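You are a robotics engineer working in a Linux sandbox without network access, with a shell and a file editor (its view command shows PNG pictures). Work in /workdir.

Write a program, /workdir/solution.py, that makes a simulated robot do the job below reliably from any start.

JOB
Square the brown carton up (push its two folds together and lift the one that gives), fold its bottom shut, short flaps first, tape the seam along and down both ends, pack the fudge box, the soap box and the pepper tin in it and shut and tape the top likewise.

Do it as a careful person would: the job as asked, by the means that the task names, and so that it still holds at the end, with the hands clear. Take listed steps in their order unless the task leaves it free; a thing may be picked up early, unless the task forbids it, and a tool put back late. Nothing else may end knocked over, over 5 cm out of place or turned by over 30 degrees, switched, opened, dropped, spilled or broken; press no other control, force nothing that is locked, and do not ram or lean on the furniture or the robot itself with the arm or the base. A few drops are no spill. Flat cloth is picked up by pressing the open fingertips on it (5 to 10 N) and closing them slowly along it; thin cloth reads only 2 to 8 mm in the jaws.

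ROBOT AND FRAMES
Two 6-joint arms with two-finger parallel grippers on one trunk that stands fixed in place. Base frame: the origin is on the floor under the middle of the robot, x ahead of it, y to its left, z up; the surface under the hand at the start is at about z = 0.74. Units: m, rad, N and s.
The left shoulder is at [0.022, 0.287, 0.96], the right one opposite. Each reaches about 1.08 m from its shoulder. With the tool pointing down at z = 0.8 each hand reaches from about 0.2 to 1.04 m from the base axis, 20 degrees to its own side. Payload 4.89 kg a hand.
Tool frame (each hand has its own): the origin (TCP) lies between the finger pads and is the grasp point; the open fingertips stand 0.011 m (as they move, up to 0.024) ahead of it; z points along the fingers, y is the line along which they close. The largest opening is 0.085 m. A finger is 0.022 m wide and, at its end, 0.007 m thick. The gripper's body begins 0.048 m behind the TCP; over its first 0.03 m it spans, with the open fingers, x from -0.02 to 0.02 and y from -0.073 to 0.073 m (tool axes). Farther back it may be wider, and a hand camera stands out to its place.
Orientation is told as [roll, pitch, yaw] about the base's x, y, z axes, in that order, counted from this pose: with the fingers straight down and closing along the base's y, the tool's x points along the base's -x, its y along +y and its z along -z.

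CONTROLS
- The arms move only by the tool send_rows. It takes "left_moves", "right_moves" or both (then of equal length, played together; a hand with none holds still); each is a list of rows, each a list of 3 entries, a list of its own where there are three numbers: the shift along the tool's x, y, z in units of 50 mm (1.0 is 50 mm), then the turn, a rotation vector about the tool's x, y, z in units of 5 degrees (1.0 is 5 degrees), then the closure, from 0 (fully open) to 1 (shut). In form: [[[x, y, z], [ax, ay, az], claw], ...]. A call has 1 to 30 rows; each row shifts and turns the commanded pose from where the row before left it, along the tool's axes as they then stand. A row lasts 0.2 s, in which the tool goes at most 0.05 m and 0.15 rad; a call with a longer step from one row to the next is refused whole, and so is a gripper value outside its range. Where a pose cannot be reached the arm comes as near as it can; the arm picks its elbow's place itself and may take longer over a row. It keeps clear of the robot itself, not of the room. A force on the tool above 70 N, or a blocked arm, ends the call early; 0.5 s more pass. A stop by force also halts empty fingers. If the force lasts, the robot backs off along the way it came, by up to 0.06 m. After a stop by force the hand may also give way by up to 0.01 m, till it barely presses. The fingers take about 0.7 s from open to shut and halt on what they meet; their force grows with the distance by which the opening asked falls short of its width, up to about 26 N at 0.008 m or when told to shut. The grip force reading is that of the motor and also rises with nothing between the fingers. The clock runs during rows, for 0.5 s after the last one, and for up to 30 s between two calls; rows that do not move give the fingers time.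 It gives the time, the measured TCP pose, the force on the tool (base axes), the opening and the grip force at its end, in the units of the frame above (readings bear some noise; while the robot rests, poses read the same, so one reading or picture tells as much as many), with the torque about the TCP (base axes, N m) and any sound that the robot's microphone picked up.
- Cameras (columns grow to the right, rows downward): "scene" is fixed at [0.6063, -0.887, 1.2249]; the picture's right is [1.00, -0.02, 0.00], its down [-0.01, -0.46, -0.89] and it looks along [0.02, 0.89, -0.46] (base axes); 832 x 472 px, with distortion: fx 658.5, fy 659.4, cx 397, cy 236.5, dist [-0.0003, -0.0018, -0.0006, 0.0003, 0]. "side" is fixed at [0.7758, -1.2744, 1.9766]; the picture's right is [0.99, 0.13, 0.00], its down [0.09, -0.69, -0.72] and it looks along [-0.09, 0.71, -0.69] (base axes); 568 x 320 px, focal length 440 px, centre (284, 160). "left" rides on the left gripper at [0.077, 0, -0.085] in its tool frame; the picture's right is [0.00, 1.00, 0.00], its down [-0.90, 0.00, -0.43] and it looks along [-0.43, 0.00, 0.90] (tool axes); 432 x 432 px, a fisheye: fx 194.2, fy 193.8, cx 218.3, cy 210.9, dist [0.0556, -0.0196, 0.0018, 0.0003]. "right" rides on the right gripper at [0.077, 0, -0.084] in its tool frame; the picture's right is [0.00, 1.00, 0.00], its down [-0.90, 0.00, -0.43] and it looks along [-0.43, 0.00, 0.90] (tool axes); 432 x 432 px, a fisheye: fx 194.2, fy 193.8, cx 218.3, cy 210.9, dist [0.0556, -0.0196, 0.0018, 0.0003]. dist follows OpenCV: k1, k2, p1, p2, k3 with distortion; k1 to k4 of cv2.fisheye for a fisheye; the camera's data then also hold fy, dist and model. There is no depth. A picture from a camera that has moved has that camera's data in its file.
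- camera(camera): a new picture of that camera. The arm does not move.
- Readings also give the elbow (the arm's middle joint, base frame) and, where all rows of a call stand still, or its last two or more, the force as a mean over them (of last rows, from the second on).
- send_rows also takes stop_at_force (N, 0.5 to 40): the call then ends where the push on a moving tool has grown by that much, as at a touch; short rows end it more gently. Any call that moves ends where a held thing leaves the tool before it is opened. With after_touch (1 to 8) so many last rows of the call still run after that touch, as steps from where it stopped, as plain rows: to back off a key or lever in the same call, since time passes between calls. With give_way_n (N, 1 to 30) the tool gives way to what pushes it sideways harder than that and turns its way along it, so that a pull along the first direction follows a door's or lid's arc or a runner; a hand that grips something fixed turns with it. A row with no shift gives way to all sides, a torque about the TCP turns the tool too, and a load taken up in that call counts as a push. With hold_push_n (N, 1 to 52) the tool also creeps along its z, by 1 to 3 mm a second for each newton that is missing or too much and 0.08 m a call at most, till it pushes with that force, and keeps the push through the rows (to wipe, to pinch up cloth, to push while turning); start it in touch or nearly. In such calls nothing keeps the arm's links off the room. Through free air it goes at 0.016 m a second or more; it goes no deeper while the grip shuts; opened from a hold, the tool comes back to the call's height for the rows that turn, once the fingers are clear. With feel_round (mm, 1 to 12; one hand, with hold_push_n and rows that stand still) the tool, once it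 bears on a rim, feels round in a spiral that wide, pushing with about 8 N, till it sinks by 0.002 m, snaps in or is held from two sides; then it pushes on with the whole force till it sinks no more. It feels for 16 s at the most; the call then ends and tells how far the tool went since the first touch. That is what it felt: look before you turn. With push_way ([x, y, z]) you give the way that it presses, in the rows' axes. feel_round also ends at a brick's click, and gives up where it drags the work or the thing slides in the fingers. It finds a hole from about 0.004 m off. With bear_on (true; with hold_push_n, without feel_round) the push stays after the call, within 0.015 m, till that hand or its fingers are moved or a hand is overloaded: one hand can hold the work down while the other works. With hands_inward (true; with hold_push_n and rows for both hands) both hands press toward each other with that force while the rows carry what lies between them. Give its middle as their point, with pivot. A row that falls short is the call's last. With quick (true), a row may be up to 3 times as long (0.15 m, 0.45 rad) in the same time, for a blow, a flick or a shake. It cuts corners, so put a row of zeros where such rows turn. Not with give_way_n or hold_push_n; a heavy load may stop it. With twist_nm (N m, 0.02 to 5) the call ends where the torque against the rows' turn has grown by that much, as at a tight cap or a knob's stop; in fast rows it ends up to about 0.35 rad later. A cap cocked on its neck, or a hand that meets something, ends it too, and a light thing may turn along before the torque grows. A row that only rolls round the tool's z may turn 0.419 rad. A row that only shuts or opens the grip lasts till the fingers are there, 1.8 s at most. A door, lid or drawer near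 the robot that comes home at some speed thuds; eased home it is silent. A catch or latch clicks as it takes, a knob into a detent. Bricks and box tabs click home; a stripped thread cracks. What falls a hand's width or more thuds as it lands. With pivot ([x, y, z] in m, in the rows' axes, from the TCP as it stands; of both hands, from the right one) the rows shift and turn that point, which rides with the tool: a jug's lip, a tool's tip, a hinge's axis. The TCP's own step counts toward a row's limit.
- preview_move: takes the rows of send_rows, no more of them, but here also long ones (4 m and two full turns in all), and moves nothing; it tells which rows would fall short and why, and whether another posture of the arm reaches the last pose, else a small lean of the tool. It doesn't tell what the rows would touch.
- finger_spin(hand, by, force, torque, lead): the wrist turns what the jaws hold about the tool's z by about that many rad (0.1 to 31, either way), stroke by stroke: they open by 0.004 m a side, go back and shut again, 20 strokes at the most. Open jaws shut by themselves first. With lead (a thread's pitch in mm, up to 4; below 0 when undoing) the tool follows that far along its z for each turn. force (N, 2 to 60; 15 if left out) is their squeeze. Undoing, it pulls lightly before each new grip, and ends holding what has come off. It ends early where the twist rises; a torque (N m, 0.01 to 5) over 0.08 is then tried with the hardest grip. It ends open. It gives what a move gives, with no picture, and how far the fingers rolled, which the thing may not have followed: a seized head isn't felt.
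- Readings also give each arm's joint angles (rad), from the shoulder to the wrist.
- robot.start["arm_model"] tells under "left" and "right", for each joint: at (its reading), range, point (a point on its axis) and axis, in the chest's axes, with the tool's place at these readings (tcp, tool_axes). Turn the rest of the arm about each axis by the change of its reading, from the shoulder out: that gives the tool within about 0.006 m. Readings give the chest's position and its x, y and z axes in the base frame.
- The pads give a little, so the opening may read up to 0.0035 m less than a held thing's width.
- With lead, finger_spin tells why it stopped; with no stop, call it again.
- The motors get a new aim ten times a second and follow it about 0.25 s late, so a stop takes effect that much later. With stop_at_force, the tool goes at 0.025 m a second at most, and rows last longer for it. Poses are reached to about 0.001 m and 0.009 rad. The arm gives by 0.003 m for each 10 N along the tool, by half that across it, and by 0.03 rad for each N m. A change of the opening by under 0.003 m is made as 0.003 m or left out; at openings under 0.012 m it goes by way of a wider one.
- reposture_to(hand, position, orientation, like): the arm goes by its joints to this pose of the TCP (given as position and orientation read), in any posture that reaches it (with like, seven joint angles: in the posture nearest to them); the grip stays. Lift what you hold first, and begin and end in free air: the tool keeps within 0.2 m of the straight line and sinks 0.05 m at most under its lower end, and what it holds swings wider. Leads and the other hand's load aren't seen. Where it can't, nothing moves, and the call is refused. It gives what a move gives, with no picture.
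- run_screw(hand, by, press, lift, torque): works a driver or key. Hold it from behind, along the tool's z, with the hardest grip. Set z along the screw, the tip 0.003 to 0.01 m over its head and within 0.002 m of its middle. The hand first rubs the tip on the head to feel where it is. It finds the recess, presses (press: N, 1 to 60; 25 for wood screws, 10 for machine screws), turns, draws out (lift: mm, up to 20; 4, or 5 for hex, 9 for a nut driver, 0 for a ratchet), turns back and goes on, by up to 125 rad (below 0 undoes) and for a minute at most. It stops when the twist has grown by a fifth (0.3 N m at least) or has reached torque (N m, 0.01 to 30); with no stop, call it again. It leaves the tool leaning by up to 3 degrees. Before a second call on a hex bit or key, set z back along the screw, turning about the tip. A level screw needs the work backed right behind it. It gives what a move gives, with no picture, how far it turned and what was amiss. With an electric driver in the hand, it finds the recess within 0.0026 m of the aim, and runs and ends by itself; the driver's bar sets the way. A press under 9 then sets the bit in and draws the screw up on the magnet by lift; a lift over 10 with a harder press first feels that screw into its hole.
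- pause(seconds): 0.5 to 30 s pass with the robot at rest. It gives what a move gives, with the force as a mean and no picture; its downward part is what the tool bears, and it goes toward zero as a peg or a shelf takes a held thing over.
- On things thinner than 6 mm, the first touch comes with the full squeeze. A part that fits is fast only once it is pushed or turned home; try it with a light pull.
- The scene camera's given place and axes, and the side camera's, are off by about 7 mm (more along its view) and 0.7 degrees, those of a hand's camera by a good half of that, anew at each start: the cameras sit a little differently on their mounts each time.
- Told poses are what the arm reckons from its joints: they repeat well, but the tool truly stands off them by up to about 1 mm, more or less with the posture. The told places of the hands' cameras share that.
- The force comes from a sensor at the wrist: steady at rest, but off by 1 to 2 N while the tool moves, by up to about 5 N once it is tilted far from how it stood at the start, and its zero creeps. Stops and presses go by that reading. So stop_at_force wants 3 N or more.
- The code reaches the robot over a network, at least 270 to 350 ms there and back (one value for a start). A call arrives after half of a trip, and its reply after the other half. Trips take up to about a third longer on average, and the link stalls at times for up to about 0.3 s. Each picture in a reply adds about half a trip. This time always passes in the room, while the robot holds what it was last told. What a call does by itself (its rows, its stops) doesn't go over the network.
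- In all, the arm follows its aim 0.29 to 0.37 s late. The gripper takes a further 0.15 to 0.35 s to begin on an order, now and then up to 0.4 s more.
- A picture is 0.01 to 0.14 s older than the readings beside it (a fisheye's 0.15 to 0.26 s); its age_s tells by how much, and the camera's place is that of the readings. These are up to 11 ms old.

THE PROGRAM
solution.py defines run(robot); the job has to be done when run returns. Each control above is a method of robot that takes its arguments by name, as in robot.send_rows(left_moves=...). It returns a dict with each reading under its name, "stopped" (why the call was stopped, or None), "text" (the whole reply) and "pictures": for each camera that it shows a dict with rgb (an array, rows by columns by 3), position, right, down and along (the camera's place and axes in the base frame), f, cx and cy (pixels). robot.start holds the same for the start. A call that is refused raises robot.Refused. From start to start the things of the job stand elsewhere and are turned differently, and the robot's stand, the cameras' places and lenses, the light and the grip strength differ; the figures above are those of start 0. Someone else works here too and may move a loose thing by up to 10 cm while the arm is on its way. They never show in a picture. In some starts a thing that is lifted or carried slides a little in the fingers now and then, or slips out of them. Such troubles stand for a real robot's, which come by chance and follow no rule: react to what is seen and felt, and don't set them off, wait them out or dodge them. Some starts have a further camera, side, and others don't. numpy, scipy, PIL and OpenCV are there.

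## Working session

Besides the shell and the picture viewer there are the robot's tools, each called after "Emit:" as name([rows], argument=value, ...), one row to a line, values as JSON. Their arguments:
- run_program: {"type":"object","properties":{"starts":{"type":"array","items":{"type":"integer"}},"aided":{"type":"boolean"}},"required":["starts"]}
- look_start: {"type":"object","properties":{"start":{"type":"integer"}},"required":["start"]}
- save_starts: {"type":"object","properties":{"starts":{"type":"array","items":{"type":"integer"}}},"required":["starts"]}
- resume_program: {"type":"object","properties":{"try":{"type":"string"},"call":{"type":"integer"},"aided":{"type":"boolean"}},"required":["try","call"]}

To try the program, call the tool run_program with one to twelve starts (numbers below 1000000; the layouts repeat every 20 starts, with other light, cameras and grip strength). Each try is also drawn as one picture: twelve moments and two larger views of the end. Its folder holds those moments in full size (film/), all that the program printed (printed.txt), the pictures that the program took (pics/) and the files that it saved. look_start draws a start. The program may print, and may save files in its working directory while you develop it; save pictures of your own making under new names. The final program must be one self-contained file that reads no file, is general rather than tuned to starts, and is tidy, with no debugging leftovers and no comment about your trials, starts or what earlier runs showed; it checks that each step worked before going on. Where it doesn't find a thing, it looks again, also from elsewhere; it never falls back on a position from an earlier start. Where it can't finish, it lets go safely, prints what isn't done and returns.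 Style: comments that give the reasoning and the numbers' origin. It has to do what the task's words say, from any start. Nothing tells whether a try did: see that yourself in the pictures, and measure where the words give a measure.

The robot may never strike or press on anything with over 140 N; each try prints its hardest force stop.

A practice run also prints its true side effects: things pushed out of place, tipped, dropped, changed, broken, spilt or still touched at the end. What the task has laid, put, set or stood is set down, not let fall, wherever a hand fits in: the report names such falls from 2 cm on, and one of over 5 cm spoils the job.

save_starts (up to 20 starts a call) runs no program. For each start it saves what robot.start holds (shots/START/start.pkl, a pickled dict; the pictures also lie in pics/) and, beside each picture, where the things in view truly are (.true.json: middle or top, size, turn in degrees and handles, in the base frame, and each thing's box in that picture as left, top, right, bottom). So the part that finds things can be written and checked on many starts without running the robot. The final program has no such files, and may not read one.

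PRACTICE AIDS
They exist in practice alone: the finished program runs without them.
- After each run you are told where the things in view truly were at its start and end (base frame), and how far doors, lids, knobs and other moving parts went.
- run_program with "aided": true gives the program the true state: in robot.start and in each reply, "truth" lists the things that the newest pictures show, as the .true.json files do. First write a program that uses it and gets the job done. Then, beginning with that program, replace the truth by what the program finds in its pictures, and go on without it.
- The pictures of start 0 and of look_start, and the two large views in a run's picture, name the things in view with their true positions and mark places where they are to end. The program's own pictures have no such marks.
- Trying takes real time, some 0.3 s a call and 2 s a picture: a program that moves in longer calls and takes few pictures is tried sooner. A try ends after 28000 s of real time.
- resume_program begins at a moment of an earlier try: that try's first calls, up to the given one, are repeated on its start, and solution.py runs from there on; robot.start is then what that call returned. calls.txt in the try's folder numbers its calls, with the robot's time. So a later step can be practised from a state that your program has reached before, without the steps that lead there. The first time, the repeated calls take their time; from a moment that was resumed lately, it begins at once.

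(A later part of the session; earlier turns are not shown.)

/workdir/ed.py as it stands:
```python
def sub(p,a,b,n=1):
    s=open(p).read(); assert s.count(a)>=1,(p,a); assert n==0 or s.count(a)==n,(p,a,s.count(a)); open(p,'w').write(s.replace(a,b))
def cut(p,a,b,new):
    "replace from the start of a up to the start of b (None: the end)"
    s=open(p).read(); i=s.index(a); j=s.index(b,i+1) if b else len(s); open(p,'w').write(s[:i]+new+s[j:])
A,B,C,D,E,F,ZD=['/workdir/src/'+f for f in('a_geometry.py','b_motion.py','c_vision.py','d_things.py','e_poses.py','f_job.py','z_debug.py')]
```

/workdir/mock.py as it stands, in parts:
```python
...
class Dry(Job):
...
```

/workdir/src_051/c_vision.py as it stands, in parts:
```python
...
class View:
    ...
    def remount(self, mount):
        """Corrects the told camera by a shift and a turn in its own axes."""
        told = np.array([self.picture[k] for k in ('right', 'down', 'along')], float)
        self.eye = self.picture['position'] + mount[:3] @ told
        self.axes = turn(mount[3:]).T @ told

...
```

```bash
cd /workdir; sed -n 430,860p src/f_job.py
```

```text
        """It can slide as far as its handle's end, 0.1 m along the line that halves the tool's z and x."""
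        own = grid(np.arange(-0.03, 0.1, 0.0025), span(0.035, 0.0025), self.slips['right'][2] + span(0.27, 0.045))
        self.check_slip('right', GUN, (GUN_GRIP[0] + GUN_MID * Z, GUN_GRIP[1]), self.look(['right'])[0], 0.33,
                        own @ turn(np.pi / 4 * Z).T)
        require(norm(self.slips['right'][:2]) < 0.05, 'the tape gun has slid too far')

    def gun_room(self):
        return self.room.for_handling('tape gun', self.carton, self.state)

    def spy_gun(self):
        def hover(gun):
            (grip, _), _ = self.gun_room().way_to_move_gun(gun, gun)
            return {'right': on_gun(gun, 0.1, grip) + (0.4,)}

        self.put_gun_back()
        if self.gun_astray:
            self.recover_gun()
        self.gun_astray = True      # unless it is found
        self.room.gun = self.home_in('tape gun', self.room.gun, self.find_gun, hover)
        self.gun_astray = False
        if self.gun_home is None:
            self.gun_home = self.room.gun
        return self.room.gun

    def reach_for_gun(self, gun, grip):
        """Where the arm has room, the hand comes in along its own axis: that takes it past a plate on top."""
        arms, room, pose = self.arms, self.gun_room(), on_gun(gun, 0, grip)
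        leads = (shifted(pose, 0.065 * unit(steeper * Z - pose[1][:, 2])) for steeper in (0, 1, 10))
        arms.travel(right=on_gun(gun, 0.1, grip) + (0.4,))
        arms.go(step=0.025, right=best(leads, lambda lead: [room.margin({'right': lead})], 0.005)[0])
        require(not arms.go(touch=8, step=0.005, right=pose), 'the hand has come down on the tape gun')

    def grip_gun(self, grip):
        self.arms.grip('right', grip[2])
        self.slips['right'] = np.zeros(3)
        # The handle is 19 by 30 mm.
        require(grip[2] < 1 or 0.015 < self.arms.opening('right') < 0.036, "the tape gun's handle is not in the jaws")

    def release_gun(self):
        arms = self.arms
        arms.grip('right', 0.4)
        del self.slips['right']
        self.gun_way = []
        arms.shift('right', -0.05 * arms.aim['right'][1][:, 2], step=0.01)
        arms.shift('right', max(0, TABLE + 0.13 - arms.aim['right'][0][2]) * Z)

    def move_gun(self, gun, goal):
        (grip, goal), _ = self.gun_room().way_to_move_gun(gun, goal)
        self.reach_for_gun(gun, grip)
        self.grip_gun(grip)
        self.arms.go(step=0.008, swing=0.06, right=level_way(gun, goal, 0.001, grip))
        self.room.gun = goal
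        self.release_gun()

    def seek_gun(self):
        """Looks from two sides, which tells its height, and first where it was last. Gives its place and lie."""
        room = self.room
        for near in (room.gun, *(moved(room.table, x, 0.15) for x in (0.85, 0.6, 0.3))):
            views = []
            for aside in (40, -50, 90, -5):
                if len(views) < 2:
                    with contextlib.suppress(Trouble):
                        self.arms.travel(**room.watching(spot(near, 0, 0, 0.04), ['right'], aside))
                        views += self.look(['right'])
            require(views, 'the tape gun cannot be looked for')
            gun, lie, sure = find_fallen_gun(views, around(near, 0.25, 0, 0.006))
            if sure:
                room.gun = gun
                return gun, lie
        raise Trouble('the tape gun is not found')

    def recover_gun(self):
        """Lays a fallen gun hub up and within reach again, with a look after each step."""
        self.free_hands()
        for _ in range(8):
            gun, lie = self.seek_gun()
            room = self.gun_room()
            place = room.place_to_raise_gun(gun) if lie == HUB_UP else room.place_to_right_gun(gun, lie)
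            can_grip = lie != ON_NOSE and room.way_to_move_gun(gun, place)[1] > -0.005
            if lie == HUB_UP and can_grip:
                return
            if lie != HUB_UP and norm(wrap(place - gun) * [1, 1, 0.1]) < 0.01:
                self.right_gun(place, lie)
            elif can_grip:
                self.move_gun(gun, place)
            else:
                self.drag_gun(gun, lie)
        raise Trouble('the tape gun cannot be laid hub up')

    def right_gun(self, gun, lie):
        arms = self.arms
        if lie == HUB_DOWN:
            self.reach_for_gun(gun, GUN_GRIP)
            self.grip_gun(GUN_GRIP)
            arms.go(step=0.012, swing=0.09, right=list(onto_nose(gun)))
            arms.shift('right', -GUN_LOW * Z, touch=4, step=0.002)
            self.release_gun()
            arms.shift('right', 0.1 * Z)        # past the raised handle
        else:
            above, beside, beyond = self.gun_room().way_to_touch(tipping(gun, lie)[0])[0]
            arms.travel(right=above)
            require(not arms.go(touch=6, step=0.005, right=beside), 'the hand has come down on the tape gun')
            arms.go(touch=15, step=0.005, right=beyond)
            arms.shift('right', 0.08 * Z)

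    def drag_gun(self, gun, lie):
        """Fingertips pressed on its roll with twice its weight draw it nearer."""
        arms = self.arms
        top = to_base(gun, lying(lie, HUB - 0.012 * EY) + (0.041 if lie[0] % 180 else GUN_MID) * Z)
        pull = (spot(self.room.table, 0.74, 0.13) - top) * [1, 1, 0]
        pull *= min(1, 0.1 / norm(pull))
        (above, on, _), margin = self.gun_room().way_to_touch([top + 0.06 * Z, top - 0.02 * Z, top + pull])
        require(margin > -0.02, 'the tape gun is out of reach')
        arms.travel(right=above)
        zeros = self.zeros()
        require(arms.go(touch=5, step=0.005, right=on), 'the tape gun is not felt')
        self.press(['right'], 13, zeros)
        arms.shift('right', pull, step=0.005)
        self.lift_off(['right'])

    def take_gun(self):
        """Picks the gun up and turns it nose down."""
        arms, room = self.arms, self.gun_room()
        for _ in range(4):
            gun = self.spy_gun()
            place = room.place_to_raise_gun(gun)
            (grip, goal), _ = room.way_to_move_gun(gun, place)
            if grip is GUN_GRIP and np.allclose(goal[:2], place[:2]):
                break
            self.move_gun(gun, place)
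        else:
            raise Trouble('the tape gun cannot be brought within reach')
        zero = arms.force('right')
        self.reach_for_gun(gun, grip)
        view = self.look(['right'])[0]

        def seen_there(nearer):
            # From so close, an error of 3 mm in the camera's distance spoils the fit.
            view.remount(self.mounts['right'] + [0, 0, nearer, 0, 0, 0])
            seen, sure = self.find_gun([view], gun, 0.03)
            return sure and norm((seen - gun) * [1, 1, 0.06]) < 0.01

        require(any(map(seen_there, (0, 0.003, -0.003, 0.006, -0.006))), 'the tape gun is not between the fingers')
        self.grip_gun(grip)
        self.gun_astray = True      # till it has been laid down in good order
        self.gun_way = level_way(gun, place, GUN_LOW)[::1 if norm(place - gun) else 6] + list(standing_up(place))
        arms.go(step=0.012, swing=0.09, right=self.gun_way)
        require((zero - self.zeros()['right'])[2] > 3, 'the tape gun has not come up')
        self.check_gun()

    def put_gun_back(self):
        """Takes the gun back along the way that it came."""
        arms = self.arms
        if self.roller is not None:
            self.leave_seam()
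        if 'right' not in self.slips:
            return
        if self.gun_way and arms.opening('right') > 0.012:
            with contextlib.suppress(Trouble):
                self.check_gun()
            way = [self.holding('right', pose) for pose in self.gun_way]
            nearest = np.argmin([apart(arms.aim['right'], pose, 0.1, 0.1) for pose in way])
            arms.go(step=0.025, swing=0.09, right=way[nearest])
            arms.go(step=0.012, swing=0.09, right=way[nearest::-1])
            self.gun_astray = not arms.shift('right', -2 * GUN_LOW * Z, touch=6, step=0.003)
        self.release_gun()

    def return_gun(self):
        """The gun has to end where it was taken from, also if it has been dropped."""
        for _ in range(5):
            gun = self.spy_gun()
            if norm(gun[:2] - self.gun_home[:2]) < 0.025 and abs(wrap(gun[2] - self.gun_home[2])) < 0.25:
                self.gun_home = None
                return
            self.move_gun(gun, self.gun_home)
        raise Trouble('the tape gun is not in its place')

    def move_roller(self, *way, step=0.005, swing=0.04):
        for self.roller in way:
            pose = self.holding('right', rolling(self.carton, self.state.level, *self.roller))
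            self.arms.go(step=step, swing=swing, right=pose)

    def land(self, point, normal, force):
        """Sets the roller on a face. Gives a function that rolls it on through points with that force."""
        normal = np.array(normal, float)
        x = axes(self.carton)[0]
        self.move_roller(np.r_[point[:2] + AIR * normal, point[2]], step=0.01)
        self.check_gun()
        zero, off = self.arms.force('right'), AIR       # off learns by force where the face truly is

        def roll(*points):
            nonlocal off
            for *axle, nose in points:
                self.move_roller(np.r_[axle + off * normal - force * give(nose) @ normal, nose])
                felt = (self.arms.force('right') - zero) @ np.c_[x, Z]
                off += np.clip(0.7 * (felt @ normal - force) * (normal @ give(nose) @ normal), -0.003, 0.003)
                require(abs(felt @ normal[::-1]) < 6, 'the roller is caught')
            return felt @ normal

        require(any(roll(point) > force - 1.8 for _ in range(10)), 'the roller finds no card')
        return roll

    def lay_tape(self):
        arms, place, level = self.arms, self.carton, self.state.level
        self.land(UP_THE_END[0], (1, 0), 6.5)(*UP_THE_END[1:])
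        self.move_roller(*[(x, z, NOSE_START) for x, z in ROUND_THE_EDGE])
        roll = self.land(ONTO_THE_TOP[0], (0, 1), 8)
        roll(*ONTO_THE_TOP[1:])
        # The first 60 mm of tape hold the flaps while the left hand changes sides.
        self.state = self.state._replace(upper=SHUT)
        self.lift_off(['left'])
        arms.go(step=0.02, left=out_of_the_way(place, level))
        roll(ONTO_THE_TOP[-1], *ALONG_THE_TOP)
        arms.go(step=0.02, left=beside_tape(place, level, 0.03))
        zeros = self.zeros()
        arms.go(step=0.008, left=beside_tape(place, level, 0.003))
        self.press(['left'], 17, zeros)
        self.move_roller(*[(-x, z, NOSE_END) for x, z in ROUND_THE_EDGE[::-1]])
        roll = self.land(DOWN_THE_END[0], (-1, 0), 6.5)
        roll(*DOWN_THE_END[1:])
        # Tipping the gun brings its blade onto the tape, which parts with a snap.
        arms.heard = ''
        for nose in range(NOSE_END - 8, NOSE_CUT - 1, -3):
            roll((-WALL_X, LEG_Z, nose))
            if 'snap' in arms.heard:
                return
        # Otherwise it parts when the gun, tipped farther, is drawn up and away.
        self.move_roller((-WALL_X - 0.015, LEG_Z, NOSE_CUT - 8))
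        self.leave_seam()
        require('snap' in arms.heard, 'the tape is not cut')

    def leave_seam(self):
        """From anywhere on the roller's way, the gun goes back to the right of the carton."""
        x, z, nose = self.roller
        out = np.clip(x * 1.25, -0.16, 0.19) if z < TOP_Z - 0.01 else x
        self.move_roller((out, z + 0.015 * (out == x), nose), step=0.006)
        taped = self.state.upper == SHUT        # loose flaps would spring up and catch the left hand
        if taped:
            self.lift_off(['left'])
            self.arms.go(step=0.02, left=out_of_the_way(self.carton, self.state.level))
        over = [(out, 0.11, nose)] + [(0, 0.11, 0)] * bool(out < 0) + [(0.19, 0.11, NOSE_START)]
        self.move_roller(*over if out < 0.17 else [(0.19, z, nose)], step=0.02, swing=0.08)
        self.roller = None
        if taped:
            self.arms.shift('left', 0.06 * Z)

    def tape(self):
        """The left hand holds the flaps down; the gun rolls up the right end, along and down the left end."""
        arms, level, shut = self.arms, self.state.level, self.state._replace(upper=SHUT)
        if self.gun_astray:
            self.attempt(self.spy_gun)      # while the left arm can keep out of the way
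        self.approach_for_work(lambda place: {**self.watching(place), 'left': astride(place, level, 0.12)})
        zeros = self.zeros()
        arms.go(step=0.01, left=astride(self.carton, level, 0.006))
        self.press(['left'], 17, zeros)
        views = self.look()
        (place, score), before = (find_carton(state, views, self.carton, 0.008) for state in (shut, self.state))
        require(score >= before[1], 'the flaps are not shut under the hand')
        self.carton = place
        self.take_gun()
        self.press(['left'], 17, zeros)
        self.move_roller((0.19, max(LEG_Z, 0.057 - level), NOSE_START), step=0.02, swing=0.08)
        self.check_gun()
        self.lay_tape()
        with contextlib.suppress(Trouble):      # the seam is none the worse, and this is tried again at the end
            self.attempt(self.return_gun)
        views = self.watch_carton(aside=90)
        self.carton = find_carton(shut, views, self.carton, 0.12)[0]
        require(min(taped_shares(views, self.carton, level)) > 0.8, 'the tape does not cover the seam and both ends')

    # ---- packing

    def find_goods(self, name, views, near, reach):
        """Looks on the board, on the table and in the carton, and notes what the thing stands on."""
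        spots = around(near, reach, 0, 0.005)
        for other, place in self.room.goods.items():
            if other != name:
                spots = spots[norm(spots[:, :2] - place[:2]) > 0.05]
        spots[:, 2] = BOARD * within(self.room.board, BOARD_HALF, spots)
        spots[within(self.carton, [HALF_LENGTH, HALF_WIDTH], spots), 2] = FLOOR
        spots[within(self.carton, [0.045, HALF_WIDTH], spots), 2] = PACKING[name][1]
        place, score, foot = find_goods(name, views, spots)
        # What has been in the hand may have fallen on its side. That shape fits flat goods nearly as well as their own.
        other = find_goods(name, views, spots, True) if name in self.homes else (place, 0, foot)
        toppled = other[1] > score + 0.1
        if toppled:
            place, score, foot = other
        else:
            place[2] = near[2] + wrap(place[2] - near[2], np.pi) * (name != 'pepper tin')
        if score > SURE:
            self.room.goods[name], self.feet[name], self.toppled = place, foot, toppled
        return place, score > SURE

    def check_goods(self, name, view):
        # Under the hand the goods are as dark as the gripper, but nothing hides them down to its palm.
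        view.clear[:int(view.picture['cy'] + 115)] = 1
        self.check_slip('left', goods_shape(name, 0, True), on_goods(name, np.zeros(3), -TABLE), view, 0.3,
                        around(self.slips['left'], 0.045, 0.27, 0.0025, 0.045))

    def lay_flat(self, name, place):
        arms, room = self.arms, self.room.for_handling(name, self.carton, self.state)
        (above, grip, *leant, away), margin = room.way_to_tip(name, place, self.feet[name])
        require(margin > -0.01, f'there is no room to lay the {name} flat')
        arms.travel(step=0.025, left=above)
        require(not arms.go(touch=6, step=0.005, left=grip), f'the hand has come down on the {name}')
        try:
            arms.grip('left', 1)
            require(abs(arms.opening('left') - GOODS[name][1][2]) < 0.006, f'the {name} is not in the jaws')
            arms.go(step=0.008, swing=0.06, left=leant)
        finally:
            arms.grip('left', 0.4)
        arms.go(step=0.006, left=away)

    def pick(self, name):
        arms, room = self.arms, self.room

        def way(place):
            return room.for_handling(name, self.carton, self.state).way_to_pick(name, place, self.feet[name])

        def hover(place):
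            return {'left': on_goods(name, way(place)[0], 0.13) + (0,)}

        def find(views, near, reach):
            return self.find_goods(name, views, near, reach)

        arms.travel(left=shifted(hover(room.goods[name])['left'], (CARRY_HEIGHT - 0.13) * Z))
        place = self.home_in(name, room.goods[name], find, hover)
        if self.toppled:
            self.lay_flat(name, place)
            raise Trouble(f'the {name} lay on its side')
        (place, aside), foot = way(place), self.feet[name]
        arms.travel(step=0.025, left=on_goods(name, place, foot + 0.055, aside))
        require(not arms.go(touch=6, step=0.005, left=on_goods(name, place, foot, aside)),
                f'the hand has come down on the {name}')
        arms.grip('left', 1)
        self.load, self.slips['left'], room.goods[name] = name, np.zeros(3), place
        self.homes.setdefault(name, (place, foot))
        require(abs(arms.opening('left') - GOODS[name][1][1]) < 0.006, f'the {name} is not in the jaws')
        arms.shift('left', 0.03 * Z, step=0.01)
        arms.go(step=0.025, left=on_goods(name, place, CARRY_HEIGHT))

    def set_down(self, place, foot):
        """Lowers the held goods till they stand, and lets go."""
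        arms, name = self.arms, self.load

        def at(height):
            return self.holding('left', on_goods(name, place, height))

        touched = (arms.go(touch=5, step=0.005, left=at(foot + 0.012))
                   or arms.go(touch=4, step=0.002, left=at(foot - 0.015)))
        # It may have slid down in the fingers by as much as the pads reach over it.
        require(touched and arms.aim['left'][0][2] - at(foot)[0][2] < 0.02, f'the {name} has not come to stand')
        arms.grip('left', 0)
        self.load, self.room.goods[name], self.feet[name] = None, place, foot
        arms.go(step=0.02, left=on_goods(name, place, CARRY_HEIGHT))

    def put_goods_back(self):
        arms, name = self.arms, self.load
        if name and arms.opening('left') > 0.02:
            place, foot = self.homes[name]
            arms.travel(step=0.03, swing=0.1, left=on_goods(name, place, CARRY_HEIGHT))
            self.set_down(place, foot)
        self.load = None

    def pack(self, name):
        def over(place):
            return on_goods(name, packed(name, place), CARRY_HEIGHT)

        self.approach_carton(lambda place: {**self.watching(place), 'left': over(place) + (0,)})
        self.pick(name)
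        self.arms.travel(step=0.03, swing=0.1, left=over(self.carton))
        # The goods fill the left camera's picture, so the right one tells whether the carton is still there.
        left, right = self.look()
        place, sure = self.find_carton([right], self.carton, 0.12)
        require(not sure or norm((place - self.carton) * [1, 1, 0.15]) < 0.025, 'the carton has been moved')
        self.check_goods(name, left)
        require(abs(self.slips['left'][2]) < 0.12, f'the {name} has turned in the fingers')
        goal = packed(name, self.carton)
        self.set_down(goal, PACKING[name][1])
        views = self.look()
        self.carton = self.find_carton(views, self.carton, 0.12)[0]
        place, sure = self.find_goods(name, views[:1], goal, 0.04)
        # The short flaps pass the stack with 11 mm to spare; across the carton there is more room.
        along, across, _ = np.abs(to_own(packed(name, self.carton), spot(place)))
        across += GOODS[name][1][0] / 2 * abs(place[2] - goal[2])
        require(sure and not self.toppled and across < 0.01 and along < 0.016, f'the {name} is not in its place')
        del self.room.goods[name]

    # ---- the whole

    def shut_and_tape(self):
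        for step in (self.make_room, self.fold_short_flaps, self.fold_long_flaps, self.tape):
            self.attempt(step, tries=6)

    def close_bottom(self):
        self.attempt(self.stand_on, OPEN)
        self.shut_and_tape()

    def stand_upright(self):
        self.attempt(self.stand_on, SHUT)
        self.attempt(self.make_room)

    def stages(self):
        """What is to be done, in its order."""
        return [('finding the things', lambda: self.attempt(self.survey)),
                ('squaring the carton up', lambda: self.attempt(self.square_up)),
                ('shutting and taping its bottom', self.close_bottom),
                ('standing it on its bottom', self.stand_upright),
                *[(f'packing the {name}', lambda name=name: self.attempt(self.pack, name, tries=8))
                  for name in PACKING],
                ('shutting and taping its top', self.shut_and_tape),
                ('putting the tape gun back', lambda: self.gun_home is None or self.attempt(self.return_gun))]


def run(robot):
    job = Job(robot)
    stages = job.stages()
    try:
        while stages:
            stages[0][1]()
            del stages[0]
        print('The carton is packed and taped shut.')
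    except Exception as trouble:        # whatever it is, nothing is to stay in a hand
        job.free_hands()
        print(f'Stopped, because {trouble}. Not done: {", ".join(name for name, _ in stages)}.')
```

```bash
cd /workdir; python3 chk.py | grep -v "unused local\|undefined top"; ./build.sh; python3 t42.py 2>&1 | tail -8; time timeout 500 python3 -u mock.py 0 5 6 2>&1 | tail -20; grep -n "GOODS = " -A6 src/d_things.py; grep -n "def tipping_goods" -A22 src/e_poses.py; grep -n "def way_to_tip" -A18 src/e_poses.py
```

```text
unused run
(array([ 0.706, -0.233, -0.932]), np.True_) (array([ 0.925, -0.445,  0.987]), np.True_)
(array([ 0.713, -0.238, -0.901]), np.False_) (array([0.474, 0.1  , 2.469]), np.True_) (array([ 0.707, -0.248, -0.787]), -68, np.float64(0.24706547136570792)) (array([ 0.925, -0.445,  0.988]), (0, 0), np.True_) [np.float64(0.3448275862068966), np.float64(0.0)]
trouble what the hand holds is not seen in it
trouble the carton is not found
    try: [st() for _,st in j.stages()]
          ~~^^
  File "/workdir/src/f_job.py", line 826, in close_bottom
    self.shut_and_tape()
    ~~~~~~~~~~~~~~~~~~^^
  File "/workdir/src/f_job.py", line 822, in shut_and_tape
    self.attempt(step, tries=6)
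    ~~~~~~~~~~~~^^^^^^^^^^^^^^^
  File "/workdir/src/f_job.py", line 25, in attempt
    return step(*args)
  File "/workdir/src/f_job.py", line 689, in tape
    self.take_gun()
    ~~~~~~~~~~~~~^^
  File "/workdir/src/f_job.py", line 572, in take_gun
    require(any(map(seen_there, (0, 0.003, -0.003, 0.006, -0.006))), 'the tape gun is not between the fingers')
            ~~~^^^^^^^^^^^^^^^^^^^^^^^^^^^^^^^^^^^^^^^^^^^^^^^^^^^^
  File "/workdir/src/f_job.py", line 568, in seen_there
    view.remount(self.mounts['right'] + [0, 0, nearer, 0, 0, 0])
    ^^^^^^^^^^^^
AttributeError: 'int' object has no attribute 'remount'
64:GOODS = {'pepper tin': ('red', (0.055, 0.055, 0.039), (0.045, 0.045)),
65-         'soap box': ('blue', (0.085, 0.054, 0.034), (0.077, 0.044)),
66-         'fudge box': ('cream', (0.12, 0.055, 0.036), (0.108, 0.0457))}
67-
68-
69-def find_table(views):
70-    places = grid(np.arange(0.05, 0.5, 0.012), np.arange(-0.2, 0.5, 0.012), rad(np.arange(-105, 11, 2)))
255:def tipping_goods(name, place, foot, side, camera):
256-    """The left hand takes toppled goods by lid and bottom, and leans them past the 35 degrees where they tip."""
257-    (x, y), (_, width, height) = axes(place), GOODS[name][1]
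258-    edge = spot(place, 0, side * height / 2, foot)
259-    grip = spot(place, 0, 0, foot + width), tool(-Z, camera * x)
260-    turns = [turn(rad(angle) * np.cross(Z, side * y)) for angle in (17, 34, 50)]
261-    leant = [(edge + q @ (grip[0] - edge) + 0.002 * Z, q @ grip[1]) for q in turns]
262-    return [shifted(grip, 0.06 * Z) + (0.15,), grip + (0.15,), *leant, shifted(leant[-1], 0.06 * turns[-1] @ Z)]
263-
264-
265-def packed(name, place):
266-    y, _, side, _ = PACKING[name]
267-    return moved(place, 0, y, side * np.pi / 2)
268-
269-
270-# ------------------------------------------------------------------ planning
271-
272-def best(candidates, margins, enough=0.015):
273-    """The first candidate whose least margin is enough, else the one where it is greatest."""
274-    choice, top = None, -np.inf
275-    for candidate in candidates:
276-        least = np.inf
277-        for margin in margins(candidate):
474:    def way_to_tip(self, name, place, foot):
475-        """Lid up, if there is room on that side."""
476-        ways = (tipping_goods(name, place, foot, side, camera) for side in (-1, 1) for camera in (1, -1))
477-        return best(ways, lambda way: self.way_margins('left', way), 0.003)
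478-
479-    def way_to_move_gun(self, gun, goal):
480-        """A grip for the lying gun and how near to a goal it brings it, with their margin."""
481-        def margins(way):
482-            grip, end = way
483-            poses = [on_gun(gun, 0.1, grip), *level_way(gun, end, 0, grip), on_gun(end, 0.1, grip)]
484-            return self.way_margins('right', poses)
485-
486-        ways = ((grip, gun + part * wrap(goal - gun)) for part in (1, 0.5, [1, 1, 0.1], 0.2) for grip in GUN_GRIPS)
487-        return best(ways, margins, 0.003)
488-
489-    def way_to_touch(self, points):
490-        """Poses of the right hand with its fingertips at some points; leaning, it reaches farther."""
491-        home = unit((SHOULDER['right'] - points[0]) * [1, 1, 0])
492-        ways = ([tip_pose(point, lean(home, leant), turn(rad(camera) * Z) @ home, 0.85) for point in points]
real	0m5.536s
user	0m5.652s
sys	0m0.054s
```

```bash
cd /workdir; cat mock.py; sed -n 1,60p src/c_vision.py
```

```text
# dry run of the job's moves over the layouts: reach and clearances only
import sys,glob,pickle,time,inspect,numpy as np
for f in sorted(glob.glob('/workdir/src/[a-f]_*.py')): exec(compile(open(f).read(),f,'exec'),globals())
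np.set_printoptions(precision=3,suppress=True,linewidth=200)
def require(c,m):
    if not c and ('room' in m or 'reach' in m): print('   REQUIRE',m,where())
    if not c and 'meet' in m: print('   MEET',where())
    if not c and 'reach' in m: raise Trouble(m)
def where():
    st=[(f.function,f.lineno) for f in inspect.stack(0) if f.filename.endswith('f_job.py') and f.function not in('<lambda>','<genexpr>','work','shut_and_tape','attempt','move_roller','roll','go','sweep','sweep_flaps')]
    return '<'.join('%s:%d'%s for s in st[:3])
def fingers2(p,R,c):
    o=.0425*(1-c)+.004
    return np.array([np.r_[p+R@[0,s*(o+e),z],r] for s in(-1,1) for z,e,r in((.008,0,.009),(-.012,.003,.011),(-.032,.008,.013))]+[np.r_[p+R@[-.038,0,-.1],.018]])
class Robot:
    class Refused(Exception): pass
    def __init__(s,k):
        s.start=pickle.load(open(f'/workdir/shots/{k}/start.pkl','rb')); s.r=dict(s.start); s.t=0; s.rep={}; s.n=0
        a=Arms(s); s.P={h:a.pose(h) for h in HANDS}; s.c={h:0 for h in HANDS}; s.q={h:joints(h,s.P[h]) for h in HANDS}
    def note(s,kind,v,lim):
        if v<lim:
            key=(s.w,kind,s.job.state.lower if s.job.carton is not None else None)
            if key not in s.rep or v<s.rep[key]: s.rep[key]=v
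    def pause(s,seconds): s.t+=seconds+.35; s.n+=1; return s.r
    def send_rows(s,stop_at_force=None,**k):
        s.w=where(); j=s.job; s.n+=1; s.t+=.85
        for i in range(len(list(k.values())[0])):
            dt=.2
            for h in HANDS:
                if h+'_moves' not in k: continue
                d,w,c=k[h+'_moves'][i]; d=np.array(d)*.05; w=rad(np.array(w)*5)
                assert norm(d)<=.05 and norm(w)<=.15,(s.w,d,w)
                if stop_at_force: dt=max(dt,norm(d)/.025)
                p,R=s.P[h]; s.P[h]=(p+R@d,R@turn(w)); s.c[h]=c; q=joints(h,s.P[h])
                if q is None: s.note(h+' unreachable',-1,0)
                else:
                    s.note(h+' jump',.35-abs(q-s.q[h]).max(),0); s.q[h]=q
                    s.note(h+' joint',.1*min(q[2]-.2,(q-JOINT_MIN).min(),(JOINT_MAX-q).min()),.003)
            s.t+=dt
            B={h:balls(h,s.q[h]) for h in HANDS}; F={h:fingers2(*s.P[h],s.c[h]) for h in HANDS}
            if 'right' in j.slips: F['right']=np.vstack([F['right'],gun_balls(s.P['right'])])
            s.note('arms',gap(B['left'],B['right']),.03); s.note('fingers-arm',min(gap(F['left'],B['right']),gap(B['left'],F['right']),gap(F['left'],F['right'])),.012)
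            room=s.room
            for h in HANDS:
                if h+'_moves' not in k: continue
                g=room.gap_to_fixed(B[h])
                if g<.008: i=int(np.argmin([room.gap_to_fixed(b[None]) for b in B[h]])); s.note(h+' fixed ball %d'%i,g,.008); s.last=to_own(room.table,B[h][i,:3]).round(2)
                s.note(h+' loose',room.gap_to_loose(B[h],'right' not in j.slips and 'gun' not in s.w),.0)
                if 'gun' not in s.w and not any(t in s.w for t in ('pack','pick')): s.note(h+' fing loose',room.gap_to_loose(F[h],'right' not in j.slips),.004)
                if j.carton is not None and any(t in s.w.split('<')[0] for t in('home_in','put_gun','spy_gun','pack','pick','set_down','take_gun','reach_for_gun','release_gun')):
                    hw=.136 if j.state.lying else HALF_WIDTH
                    body=np.vstack([B[h],F[h]])
                    if any(t in s.w for t in('pack','pick')):
                        T=j.state.top; bl=[([a*HALF_LENGTH-.002,-hw,0],[a*HALF_LENGTH+.002,hw,T]) for a in(-1,1)]+[([-HALF_LENGTH,a*(hw-.002)-.002,0],[HALF_LENGTH,a*(hw-.002)+.002,T]) for a in(-1,1)]
                        s.note(h+' walls',gap_to_blocks(body,j.carton,bl),.006)
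                    else: s.note(h+' carton',gap_to_blocks(body,j.carton,[([-HALF_LENGTH,-hw,0],[HALF_LENGTH,hw,j.state.top])]),.015)
        for h in HANDS:
            s.r[h+'_position']=s.P[h][0]; s.r[h+'_orientation']=Rotation.from_matrix(s.P[h][1]@np.diag([-1.,1,-1])).as_euler('xyz')
        s.r['right_opening']=.022; s.r['left_opening']=.055
        return s.r
def fit(shape,views,place): return place,1
def find_carton(st,v,near,reach): return near,1
SURE=0
def find_skew(v,base,reach): return base,0,1
def find_fallen_gun(v,spots): return spots[len(spots)//2],HUB_UP,True
def taped_shares(*a): return [1]
class Dry(Job):
    def look(s,hands=HANDS): s.robot.t+=.85+.5*len(hands); s.robot.n+=1+len(hands); return [0,0]
    def survey(s):
        l=s.l; s.robot.room=s.room=r=Room(l['table'],l['free']); r.gun=l['gun']; r.goods={n:l[n] for n in GOODS}; r.board=np.r_[l['soap box'][:2],l['fudge box'][2]]; s.flat=l['flat']
        for poses in r.surveying(): s.arms.travel(**poses)
    def find_flat(s,v,near,reach): return near,True
    def check_slip(s,*a): pass
    def check_goods(s,*a): pass
    def expect(s,state,c): s.state=state; s.watch_carton()
    def release_carton(s):
        if s.clamped: s.clamped=False; x=unit((s.arms.aim['right'][0]-s.arms.aim['left'][0])*[1,1,0]); s.arms.go(**{h:shifted(s.arms.aim[h],-.012*Z+.03*SIDE[h]*x) for h in HANDS})
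    find_gun=find_carton=find_flat
    def find_goods(s,n,v,near,*a): return near,True
    def press(s,hands,force,zeros): s.arms.go(**{h:shifted(s.arms.aim[h],-.008*Z) for h in hands}); s.robot.t+=4
    def land(s,point,normal,force):
        def roll(*pts):
            for p in pts: s.move_roller(p)
            if pts[0][2]<45 and normal[0]<0: s.arms.heard='snap'
        roll(point); return roll
    def check_grip(s): pass
    def check_skew(s): return 0
if __name__=='__main__':
    L=pickle.load(open('/workdir/v/layouts.pkl','rb'))
    for k in map(int,sys.argv[1:] or range(20)):
        t0=time.time(); R=Robot(k); j=R.job=Dry(R); j.l=L[k]; n=[0]
        c0=j.carry
        def carry(*a): n[0]+=1; c0(*a)
        j.carry=carry
        try: [st() for _,st in j.stages()]
        except Trouble as e: print('   TROUBLE',e)
        print('^' if 0 else '',k,'%.0fs carries %d cpu %.0f'%(R.t,n[0],time.time()-t0))
        seen={}
        for (w,kind,lo),v in R.rep.items():
            key=(w.split(':')[0],kind,lo)
            if key not in seen or v<seen[key][1]: seen[key]=(w,v)
        for (_,kind,lo),(w,v) in seen.items(): print('    %s %s %s %.0f'%(w,{OPEN:'B',SHUT:'T',None:''}[lo],kind,v*1e3))


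# -------------------------------------------------------------------- vision
# Things are found by laying a wire model over the hand cameras' pictures: first a
# search over all places that the thing may have, then a fit to the edges.

PADS = np.array([Z, EX, EY])    # from the tool's axes to ones in which the finger pads lie level


class View:
    """A hand camera's picture, made ready for measuring."""

    def __init__(self, picture, mount=np.zeros(6), wood=None):
        self.picture, self.wood = picture, wood
        self.remount(mount)
        rgb = np.asarray(picture['rgb'], np.float32)
        # Logarithms make a contrast the same in light and shade and under any colour cast.
        self.sharp, self.soft = (np.log(cv2.GaussianBlur(rgb, (0, 0), s) + 8) for s in (0.7, 1.5))
        grey = self.sharp.mean(-1)
        self.detail = cv2.GaussianBlur(np.abs(grey - cv2.GaussianBlur(grey, (0, 0), 2)), (0, 0), 2)
        rows, columns = np.indices(rgb.shape[:2])
        # The black gripper fills the picture from the fingertips down; the lens ends at 1.1 rad.
        bright = np.exp(self.sharp.max(-1))
        black = (bright < 0.3 * np.percentile(bright, 95)) & (np.ptp(self.soft, axis=-1) < 0.8)
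        black &= rows > picture['cy'] - 10
        black = cv2.morphologyEx(black.astype(np.uint8), cv2.MORPH_OPEN, np.ones((7, 7)))
        clear = cv2.dilate(black, np.ones((9, 9))) == 0
        clear &= np.hypot(columns - picture['cx'], rows - picture['cy']) < 1.12 * picture['f']
        self.clear = cv2.erode(clear.astype(np.float32), np.ones((5, 5)), borderValue=0)

    def remount(self, mount):
        """Corrects the told camera by a shift and a turn in its own axes."""
        told = np.array([self.picture[k] for k in ('right', 'down', 'along')], float)
        self.eye = self.picture['position'] + mount[:3] @ told
        self.axes = turn(mount[3:]).T @ told

    def in_hand(self, pose):
        """The same picture in the pads' axes, where a slip in the fingers is a place like any other."""
        view = copy.copy(self)
        view.eye = PADS @ pose[1].T @ (self.eye - pose[0]) + TABLE * Z
        view.axes = self.axes @ pose[1] @ PADS.T
        return view

    def pixels(self, points):
        p = self.picture
        x, y, z = np.moveaxis((points - self.eye) @ self.axes.T, -1, 0)
        r = np.hypot(x, y) + 1e-9
        angle = np.arctan2(r, z)
        scale = angle * np.polyval([*p['dist'][3::-1], 1], np.minimum(angle * angle, 2)) / r
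        return np.stack([p['cx'] + p['f'] * scale * x, p['cy'] + p['fy'] * scale * y], -1)

    def tints(self, points):
        """Red and blue against green at some points, and whether each point is in sight."""
        pixels = self.pixels(points)
        colour = sample(self.soft, pixels)
        return colour[..., [0, 2]] - colour[..., [1]], sample(self.clear, pixels) > 0.5


def sample(image, pixels):
    flat = np.asarray(pixels, np.float32).reshape(1, -1, 2)
```

```bash
cd /workdir; python3 - <<'EOF'
from ed import *
sub('/workdir/mock.py',"return [0,0]\n","return [FakeView()]*2\n")
sub('/workdir/mock.py',"class Dry(Job):\n","class FakeView:\n    def remount(s,m): pass\nclass Dry(Job):\n    toppled=False\n")
EOF
time timeout 560 python3 -u mock.py 2>&1 | tail -70
```

```text
 6 946s carries 6 cpu 22
    release_gun:474<put_gun_back:595<spy_gun:444 B right joint 1
    back_out:37<free_hands:49<recover_gun:503 B right unreachable -1000
    rise:40<free_hands:49<recover_gun:503 B right unreachable -1000
    rise:40<free_hands:49<recover_gun:503 B right jump -241
    rise:40<free_hands:49<recover_gun:503 B right joint 1
    rise:40<free_hands:49<recover_gun:503 B right fixed ball 5 5
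    release_gun:474<put_gun_back:595<spy_gun:444 T right joint 1
    back_out:37<free_hands:49<recover_gun:503 T right unreachable -1000
    rise:40<free_hands:49<recover_gun:503 T right unreachable -1000
    rise:40<free_hands:49<recover_gun:503 T right jump -241
    rise:40<free_hands:49<recover_gun:503 T right joint 1
    rise:40<free_hands:49<recover_gun:503 T right fixed ball 5 5
 7 855s carries 4 cpu 11
      left fixed ball 24 -22
    back_out:37<free_hands:49<recover_gun:503 B left fixed ball 17 -11
    rise:40<free_hands:49<recover_gun:503 B left fixed ball 17 -11
    park:44<free_hands:49<recover_gun:503 B left fixed ball 17 -6
 8 873s carries 4 cpu 11
    back_out:37<free_hands:49<recover_gun:503 B left fixed ball 17 -10
    rise:40<free_hands:49<recover_gun:503 B left fixed ball 17 -10
    park:44<free_hands:49<recover_gun:503 B left fixed ball 17 -5
    pick:762<pack:799 T left fixed ball 32 -2
 9 872s carries 4 cpu 11
    back_out:37<free_hands:49<recover_gun:503 B left fixed ball 17 -10
    rise:40<free_hands:49<recover_gun:503 B left fixed ball 17 -10
    park:44<free_hands:49<recover_gun:503 B left fixed ball 17 -5
 10 858s carries 4 cpu 11
    back_out:37<free_hands:49<recover_gun:503 B left fixed ball 17 -8
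    rise:40<free_hands:49<recover_gun:503 B left fixed ball 17 -8
    park:44<free_hands:49<recover_gun:503 B left fixed ball 17 -3
 11 853s carries 3 cpu 9
    back_out:37<free_hands:49<recover_gun:503 B left fixed ball 17 -13
    rise:40<free_hands:49<recover_gun:503 B left fixed ball 17 -13
    park:44<free_hands:49<recover_gun:503 B left fixed ball 17 -9
 12 875s carries 4 cpu 11
    back_out:37<free_hands:49<recover_gun:503 B left fixed ball 17 -10
    rise:40<free_hands:49<recover_gun:503 B left fixed ball 17 -10
    park:44<free_hands:49<recover_gun:503 B left fixed ball 17 -5
 13 857s carries 4 cpu 11
    back_out:37<free_hands:49<recover_gun:503 B left fixed ball 17 -6
    rise:40<free_hands:49<recover_gun:503 B left fixed ball 17 -6
    park:44<free_hands:49<recover_gun:503 B left fixed ball 17 -0
 14 874s carries 4 cpu 11
    back_out:37<free_hands:49<recover_gun:503 B left fixed ball 17 -11
    rise:40<free_hands:49<recover_gun:503 B left fixed ball 17 -11
    park:44<free_hands:49<recover_gun:503 B left fixed ball 17 -7
 15 879s carries 4 cpu 13
    back_out:37<free_hands:49<recover_gun:503 B left fixed ball 17 -10
    rise:40<free_hands:49<recover_gun:503 B left fixed ball 17 -10
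    park:44<free_hands:49<recover_gun:503 B left fixed ball 17 -6
 16 829s carries 3 cpu 16
    back_out:37<free_hands:49<recover_gun:503 B left fixed ball 17 -11
    rise:40<free_hands:49<recover_gun:503 B left fixed ball 17 -11
    park:44<free_hands:49<recover_gun:503 B left fixed ball 17 -6
 17 877s carries 4 cpu 12
      left fixed ball 24 -12
    back_out:37<free_hands:49<recover_gun:503 B left fixed ball 17 -11
    rise:40<free_hands:49<recover_gun:503 B left fixed ball 17 -11
    park:44<free_hands:49<recover_gun:503 B left fixed ball 17 -6
 18 872s carries 4 cpu 10
      left fixed ball 24 -0
    back_out:37<free_hands:49<recover_gun:503 B left fixed ball 17 -9
    rise:40<free_hands:49<recover_gun:503 B left fixed ball 17 -9
    park:44<free_hands:49<recover_gun:503 B left fixed ball 17 -3
 19 868s carries 4 cpu 12
      left fixed ball 17 -2
    back_out:37<free_hands:49<recover_gun:503 B left fixed ball 17 -11
    rise:40<free_hands:49<recover_gun:503 B left fixed ball 17 -11
    park:44<free_hands:49<recover_gun:503 B left fixed ball 17 -6
real	3m59.480s
user	3m56.161s
sys	0m0.291s
```

```bash
cd /workdir; sed -n 1,207p src/b_motion.py | sed -n 1,110p; grep -n "def gap_to_fixed" -B22 -A32 src/e_poses.py
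```

```text
# ---------------------------------------------------------------- kinematics
# The lengths and joint ranges are those of robot.start['arm_model'], in closed form.

UPPER_ARM, FOREARM, WRIST_ASIDE, WRIST_AHEAD, HAND = 0.425, 0.392, 0.134, 0.1, 0.2421
SHOULDER = {'left': np.array([0.06, 0.42, 0.96]), 'right': np.array([0.06, -0.42, 0.96])}
JOINT_MIN = np.array([-2.967, -1.658, 0.035, -1.152, -2.967, -3.054])
JOINT_MAX = np.array([2.967, 1.955, 2.862, 4.765, 2.967, 3.054])
CAMERA = np.array([0.077, 0, -0.085])       # in the tool frame


def links(hand, q):
    """The tool's pose, the four joints from the elbow out, and the axes of the arm's plane."""
    s = SIDE[hand]
    out, aside = axes((0, 0, s * q[0]))
    aside = s * aside

    def tilted(angle):
        return np.sin(angle) * out + np.cos(angle) * Z

    elbow = SHOULDER[hand] + UPPER_ARM * tilted(q[1])
    wrist1 = elbow + FOREARM * tilted(q[1] + q[2])
    pitch = q[1] + q[2] - q[3]
    ahead = tilted(pitch + np.pi / 2)
    wrist2 = wrist1 + WRIST_ASIDE * aside
    wrist3 = wrist2 + WRIST_AHEAD * ahead
    z = np.sin(q[4]) * tilted(pitch + np.pi) + np.cos(q[4]) * aside
    x = -ahead * np.cos(q[5]) - s * np.cross(z, ahead) * np.sin(q[5])
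    return (wrist3 + HAND * z, np.c_[x, np.cross(z, x), z]), (elbow, wrist1, wrist2, wrist3), aside


def joints(hand, pose, slack=0.0):
    """The joint angles for a pose in the arm's usual posture, or None if it is out of reach."""
    s, (x, _, z) = SIDE[hand], pose[1].T
    v = pose[0] - HAND * z - SHOULDER[hand]
    if norm(v[:2]) < WRIST_ASIDE + 0.05:
        return None
    heading = np.arctan2(v[1], v[0]) - s * np.arcsin(WRIST_ASIDE / norm(v[:2]))
    out, aside = axes((0, 0, heading))
    pitch = np.arctan2(-z @ out, -z[2])
    ahead = np.cos(pitch) * out - np.sin(pitch) * Z
    v = v - WRIST_AHEAD * ahead
    cosine = ((v @ out) ** 2 + v[2] ** 2 - UPPER_ARM ** 2 - FOREARM ** 2) / (2 * UPPER_ARM * FOREARM)
    if abs(cosine) > 1 + slack:
        return None
    q2 = np.arccos(np.clip(cosine, -1, 1))
    q1 = np.arctan2(v @ out, v[2]) - np.arctan2(FOREARM * np.sin(q2), UPPER_ARM + FOREARM * cosine)
    q = np.array([s * heading, q1, q2, q1 + q2 - pitch, np.arccos(s * z @ aside),
                  np.arctan2(-s * np.cross(z, ahead) @ x, -ahead @ x)])
    return q if np.all((q > JOINT_MIN - slack) & (q < JOINT_MAX + slack)) else None


def unbroken(hand, poses):
    """Whether the arm can go through some poses without unwinding its last joint on the way."""
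    angles = [joints(hand, pose) for pose in poses]
    return all(q is not None for q in angles) and np.abs(np.diff(angles, axis=0)).max() < np.pi


def balls(hand, q):
    """The arm, the gripper's body and its camera as rows of x, y, z and radius."""
    (p, r), (elbow, wrist1, wrist2, wrist3), aside = links(hand, q)
    rods = [(SHOULDER[hand] + 0.138 * aside, elbow + 0.138 * aside, 0.06, 6), (elbow + 0.07 * aside, elbow, 0.06, 2),
            (elbow, wrist1, 0.045, 9), (wrist1 - 0.02 * aside, wrist2, 0.047, 4), (wrist2, wrist3, 0.047, 3),
            (wrist3 - 0.02 * r[:, 2], p - 0.11 * r[:, 2], 0.045, 5), (p + r @ CAMERA, p + r @ CAMERA, 0.025, 1),
            (p + r @ [0, -0.045, -0.06], p + r @ [0, 0.045, -0.06], 0.025, 3)]
    return np.vstack([np.c_[np.linspace(a, b, n), np.full(n, radius)] for a, b, radius, n in rods])


def fingers(pose):
    """The fingers (shut, unless the pose tells their closure) and the block opposite the camera, as balls."""
    half = 0.0425 * (1 - (pose[2] if len(pose) > 2 else 1))
    parts = np.array([[0, s * (half + out), z, radius] for s in (-1, 1) for out, z, radius
                      in ((0.002, 0.009, 0.011), (0.008, -0.015, 0.011), (0.012, -0.035, 0.018))]
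                     + [[-0.038, 0, -0.1, 0.018]])
    return np.c_[pose[0] + parts[:, :3] @ pose[1].T, parts[:, 3]]


def gap(a, b):
    return (norm(a[:, None, :3] - b[None, :, :3]) - a[:, None, 3] - b[None, :, 3]).min()


def gap_to_blocks(body, place, blocks):
    """From some balls to blocks, given by two corners in a place's axes."""
    p = to_own(place, body[:, :3])[:, None]
    low, high = np.array(blocks, float).transpose(1, 0, 2)
    return (norm(np.maximum(np.maximum(low - p, p - high), 0)) - body[:, 3:]).min()


def between(a, b, share):
    return a[0] + (b[0] - a[0]) * share, a[1] @ turn(rotvec(a[1].T @ b[1]) * share)


def shifted(pose, by):
    return (pose[0] + by,) + tuple(pose[1:])


def apart(a, b, step, swing):
    """How many rows it takes from one pose to another."""
    return max(norm(b[0] - a[0]) / step, norm(rotvec(a[1].T @ b[1])) / swing)


# -------------------------------------------------------------------- motion
# A waypoint is (position, rotation) or (position, rotation, closure).

class Arms:
    def __init__(self, robot):
        self.robot, self.reply = robot, robot.start
        self.aim = {hand: self.pose(hand) for hand in HANDS}
        self.closure = {hand: 0.0 for hand in HANDS}
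289-    # A radian moves the carton's ends by about 0.2 m.
290-    return places[np.argsort(norm(wrap(places - place) * [1, 1, 0.2]))]
291-
292-
293-class Room:
294-    """What the arms must keep clear of, and the choice of places to work at."""
295-
296-    def __init__(self, table, depth=0.33):
297-        self.table, self.depth = table, depth
298-        self.gun = self.board = self.carton = None
299-        self.goods = {}
300-        self.berth = 0.007      # extra room for the hands at the folds, for the tape gun lies close by
301-
302-    def for_handling(self, name, carton, state):
303-        """The room without a thing that is to be handled, and with the carton's walls in it."""
304-        room = copy.copy(self)
305-        room.goods = {other: place for other, place in self.goods.items() if other != name}
306-        room.gun = None if name == 'tape gun' else self.gun
307-        room.carton = carton, [(np.minimum(a, b), np.maximum(a, b) + state.top * Z)
308-                               for a, b in ring(rectangle(2 * HALF_LENGTH, 2 * HALF_WIDTH, 0))]
309-        return room
310-
311:    def gap_to_fixed(self, body):
312-        d = self.depth
313-        blocks = [([0, 0, -0.05], [0.93, 0.7, 0]),                  # the table
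314-                  ([0.93, -0.16, -0.05], [2, 0.7, 0.04]),           # the next one, with its things
315-                  ([0.19, d, 0], [0.8, 0.7, 0.1]),                  # the leaflet, which leans back
316-                  ([0.19, d + 0.035, 0], [0.8, 0.7, 0.19]), ([0.19, d + 0.07, 0], [0.8, 0.7, 0.27]),
317-                  ([0, 0.44, 0], [0.3, 0.7, 0.13]),                 # the bag
318-                  ([0, 0.41, 0.62], [2, 0.7, 0.72]), ([-0.5, 0.69, 0], [2, 0.8, 1])]    # a shelf and the wall
319-        stand = [([-0.11, -0.56, -0.1], [0.17, 0.56, 0.06]), ([-0.12, -0.05, 0], [-0.02, 0.05, 0.7]),
320-                 ([-0.12, -0.125, 0.66], [0.02, 0.125, 0.8])]         # the robot's beam, mast and head
321-        return min(gap_to_blocks(body, self.table, blocks), gap_to_blocks(body, np.zeros(3), stand))
322-
323-    def gap_to_loose(self, body, gun=True):
324-        gaps = [1.0]
325-        for name, place in self.goods.items():
326-            half = np.array(GOODS[name][1]) / [2, 2, 1] + BOARD * Z
327-            gaps.append(gap_to_blocks(body, place, [(-half, half)]))
328-        if self.board is not None:
329-            gaps.append(gap_to_blocks(body, self.board, [([*-BOARD_HALF, 0], [*BOARD_HALF, BOARD])]))
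330-        if self.carton is not None:
331-            gaps.append(gap_to_blocks(body, *self.carton))
332-        if gun and self.gun is not None:
333-            gaps.append(gap(body, gun_balls(on_gun(self.gun))))
334-        return min(gaps)
335-
336-    def margin(self, poses, with_gun=False, apart_by=0.045):
337-        """By how much some poses, held at one time, are in reach and clear; below 0 if not."""
338-        margins, bodies = [], {}
339-        for hand, pose in poses.items():
340-            q = joints(hand, pose)
341-            if q is None:
342-                return -1.0
343-            bodies[hand] = balls(hand, q)
```

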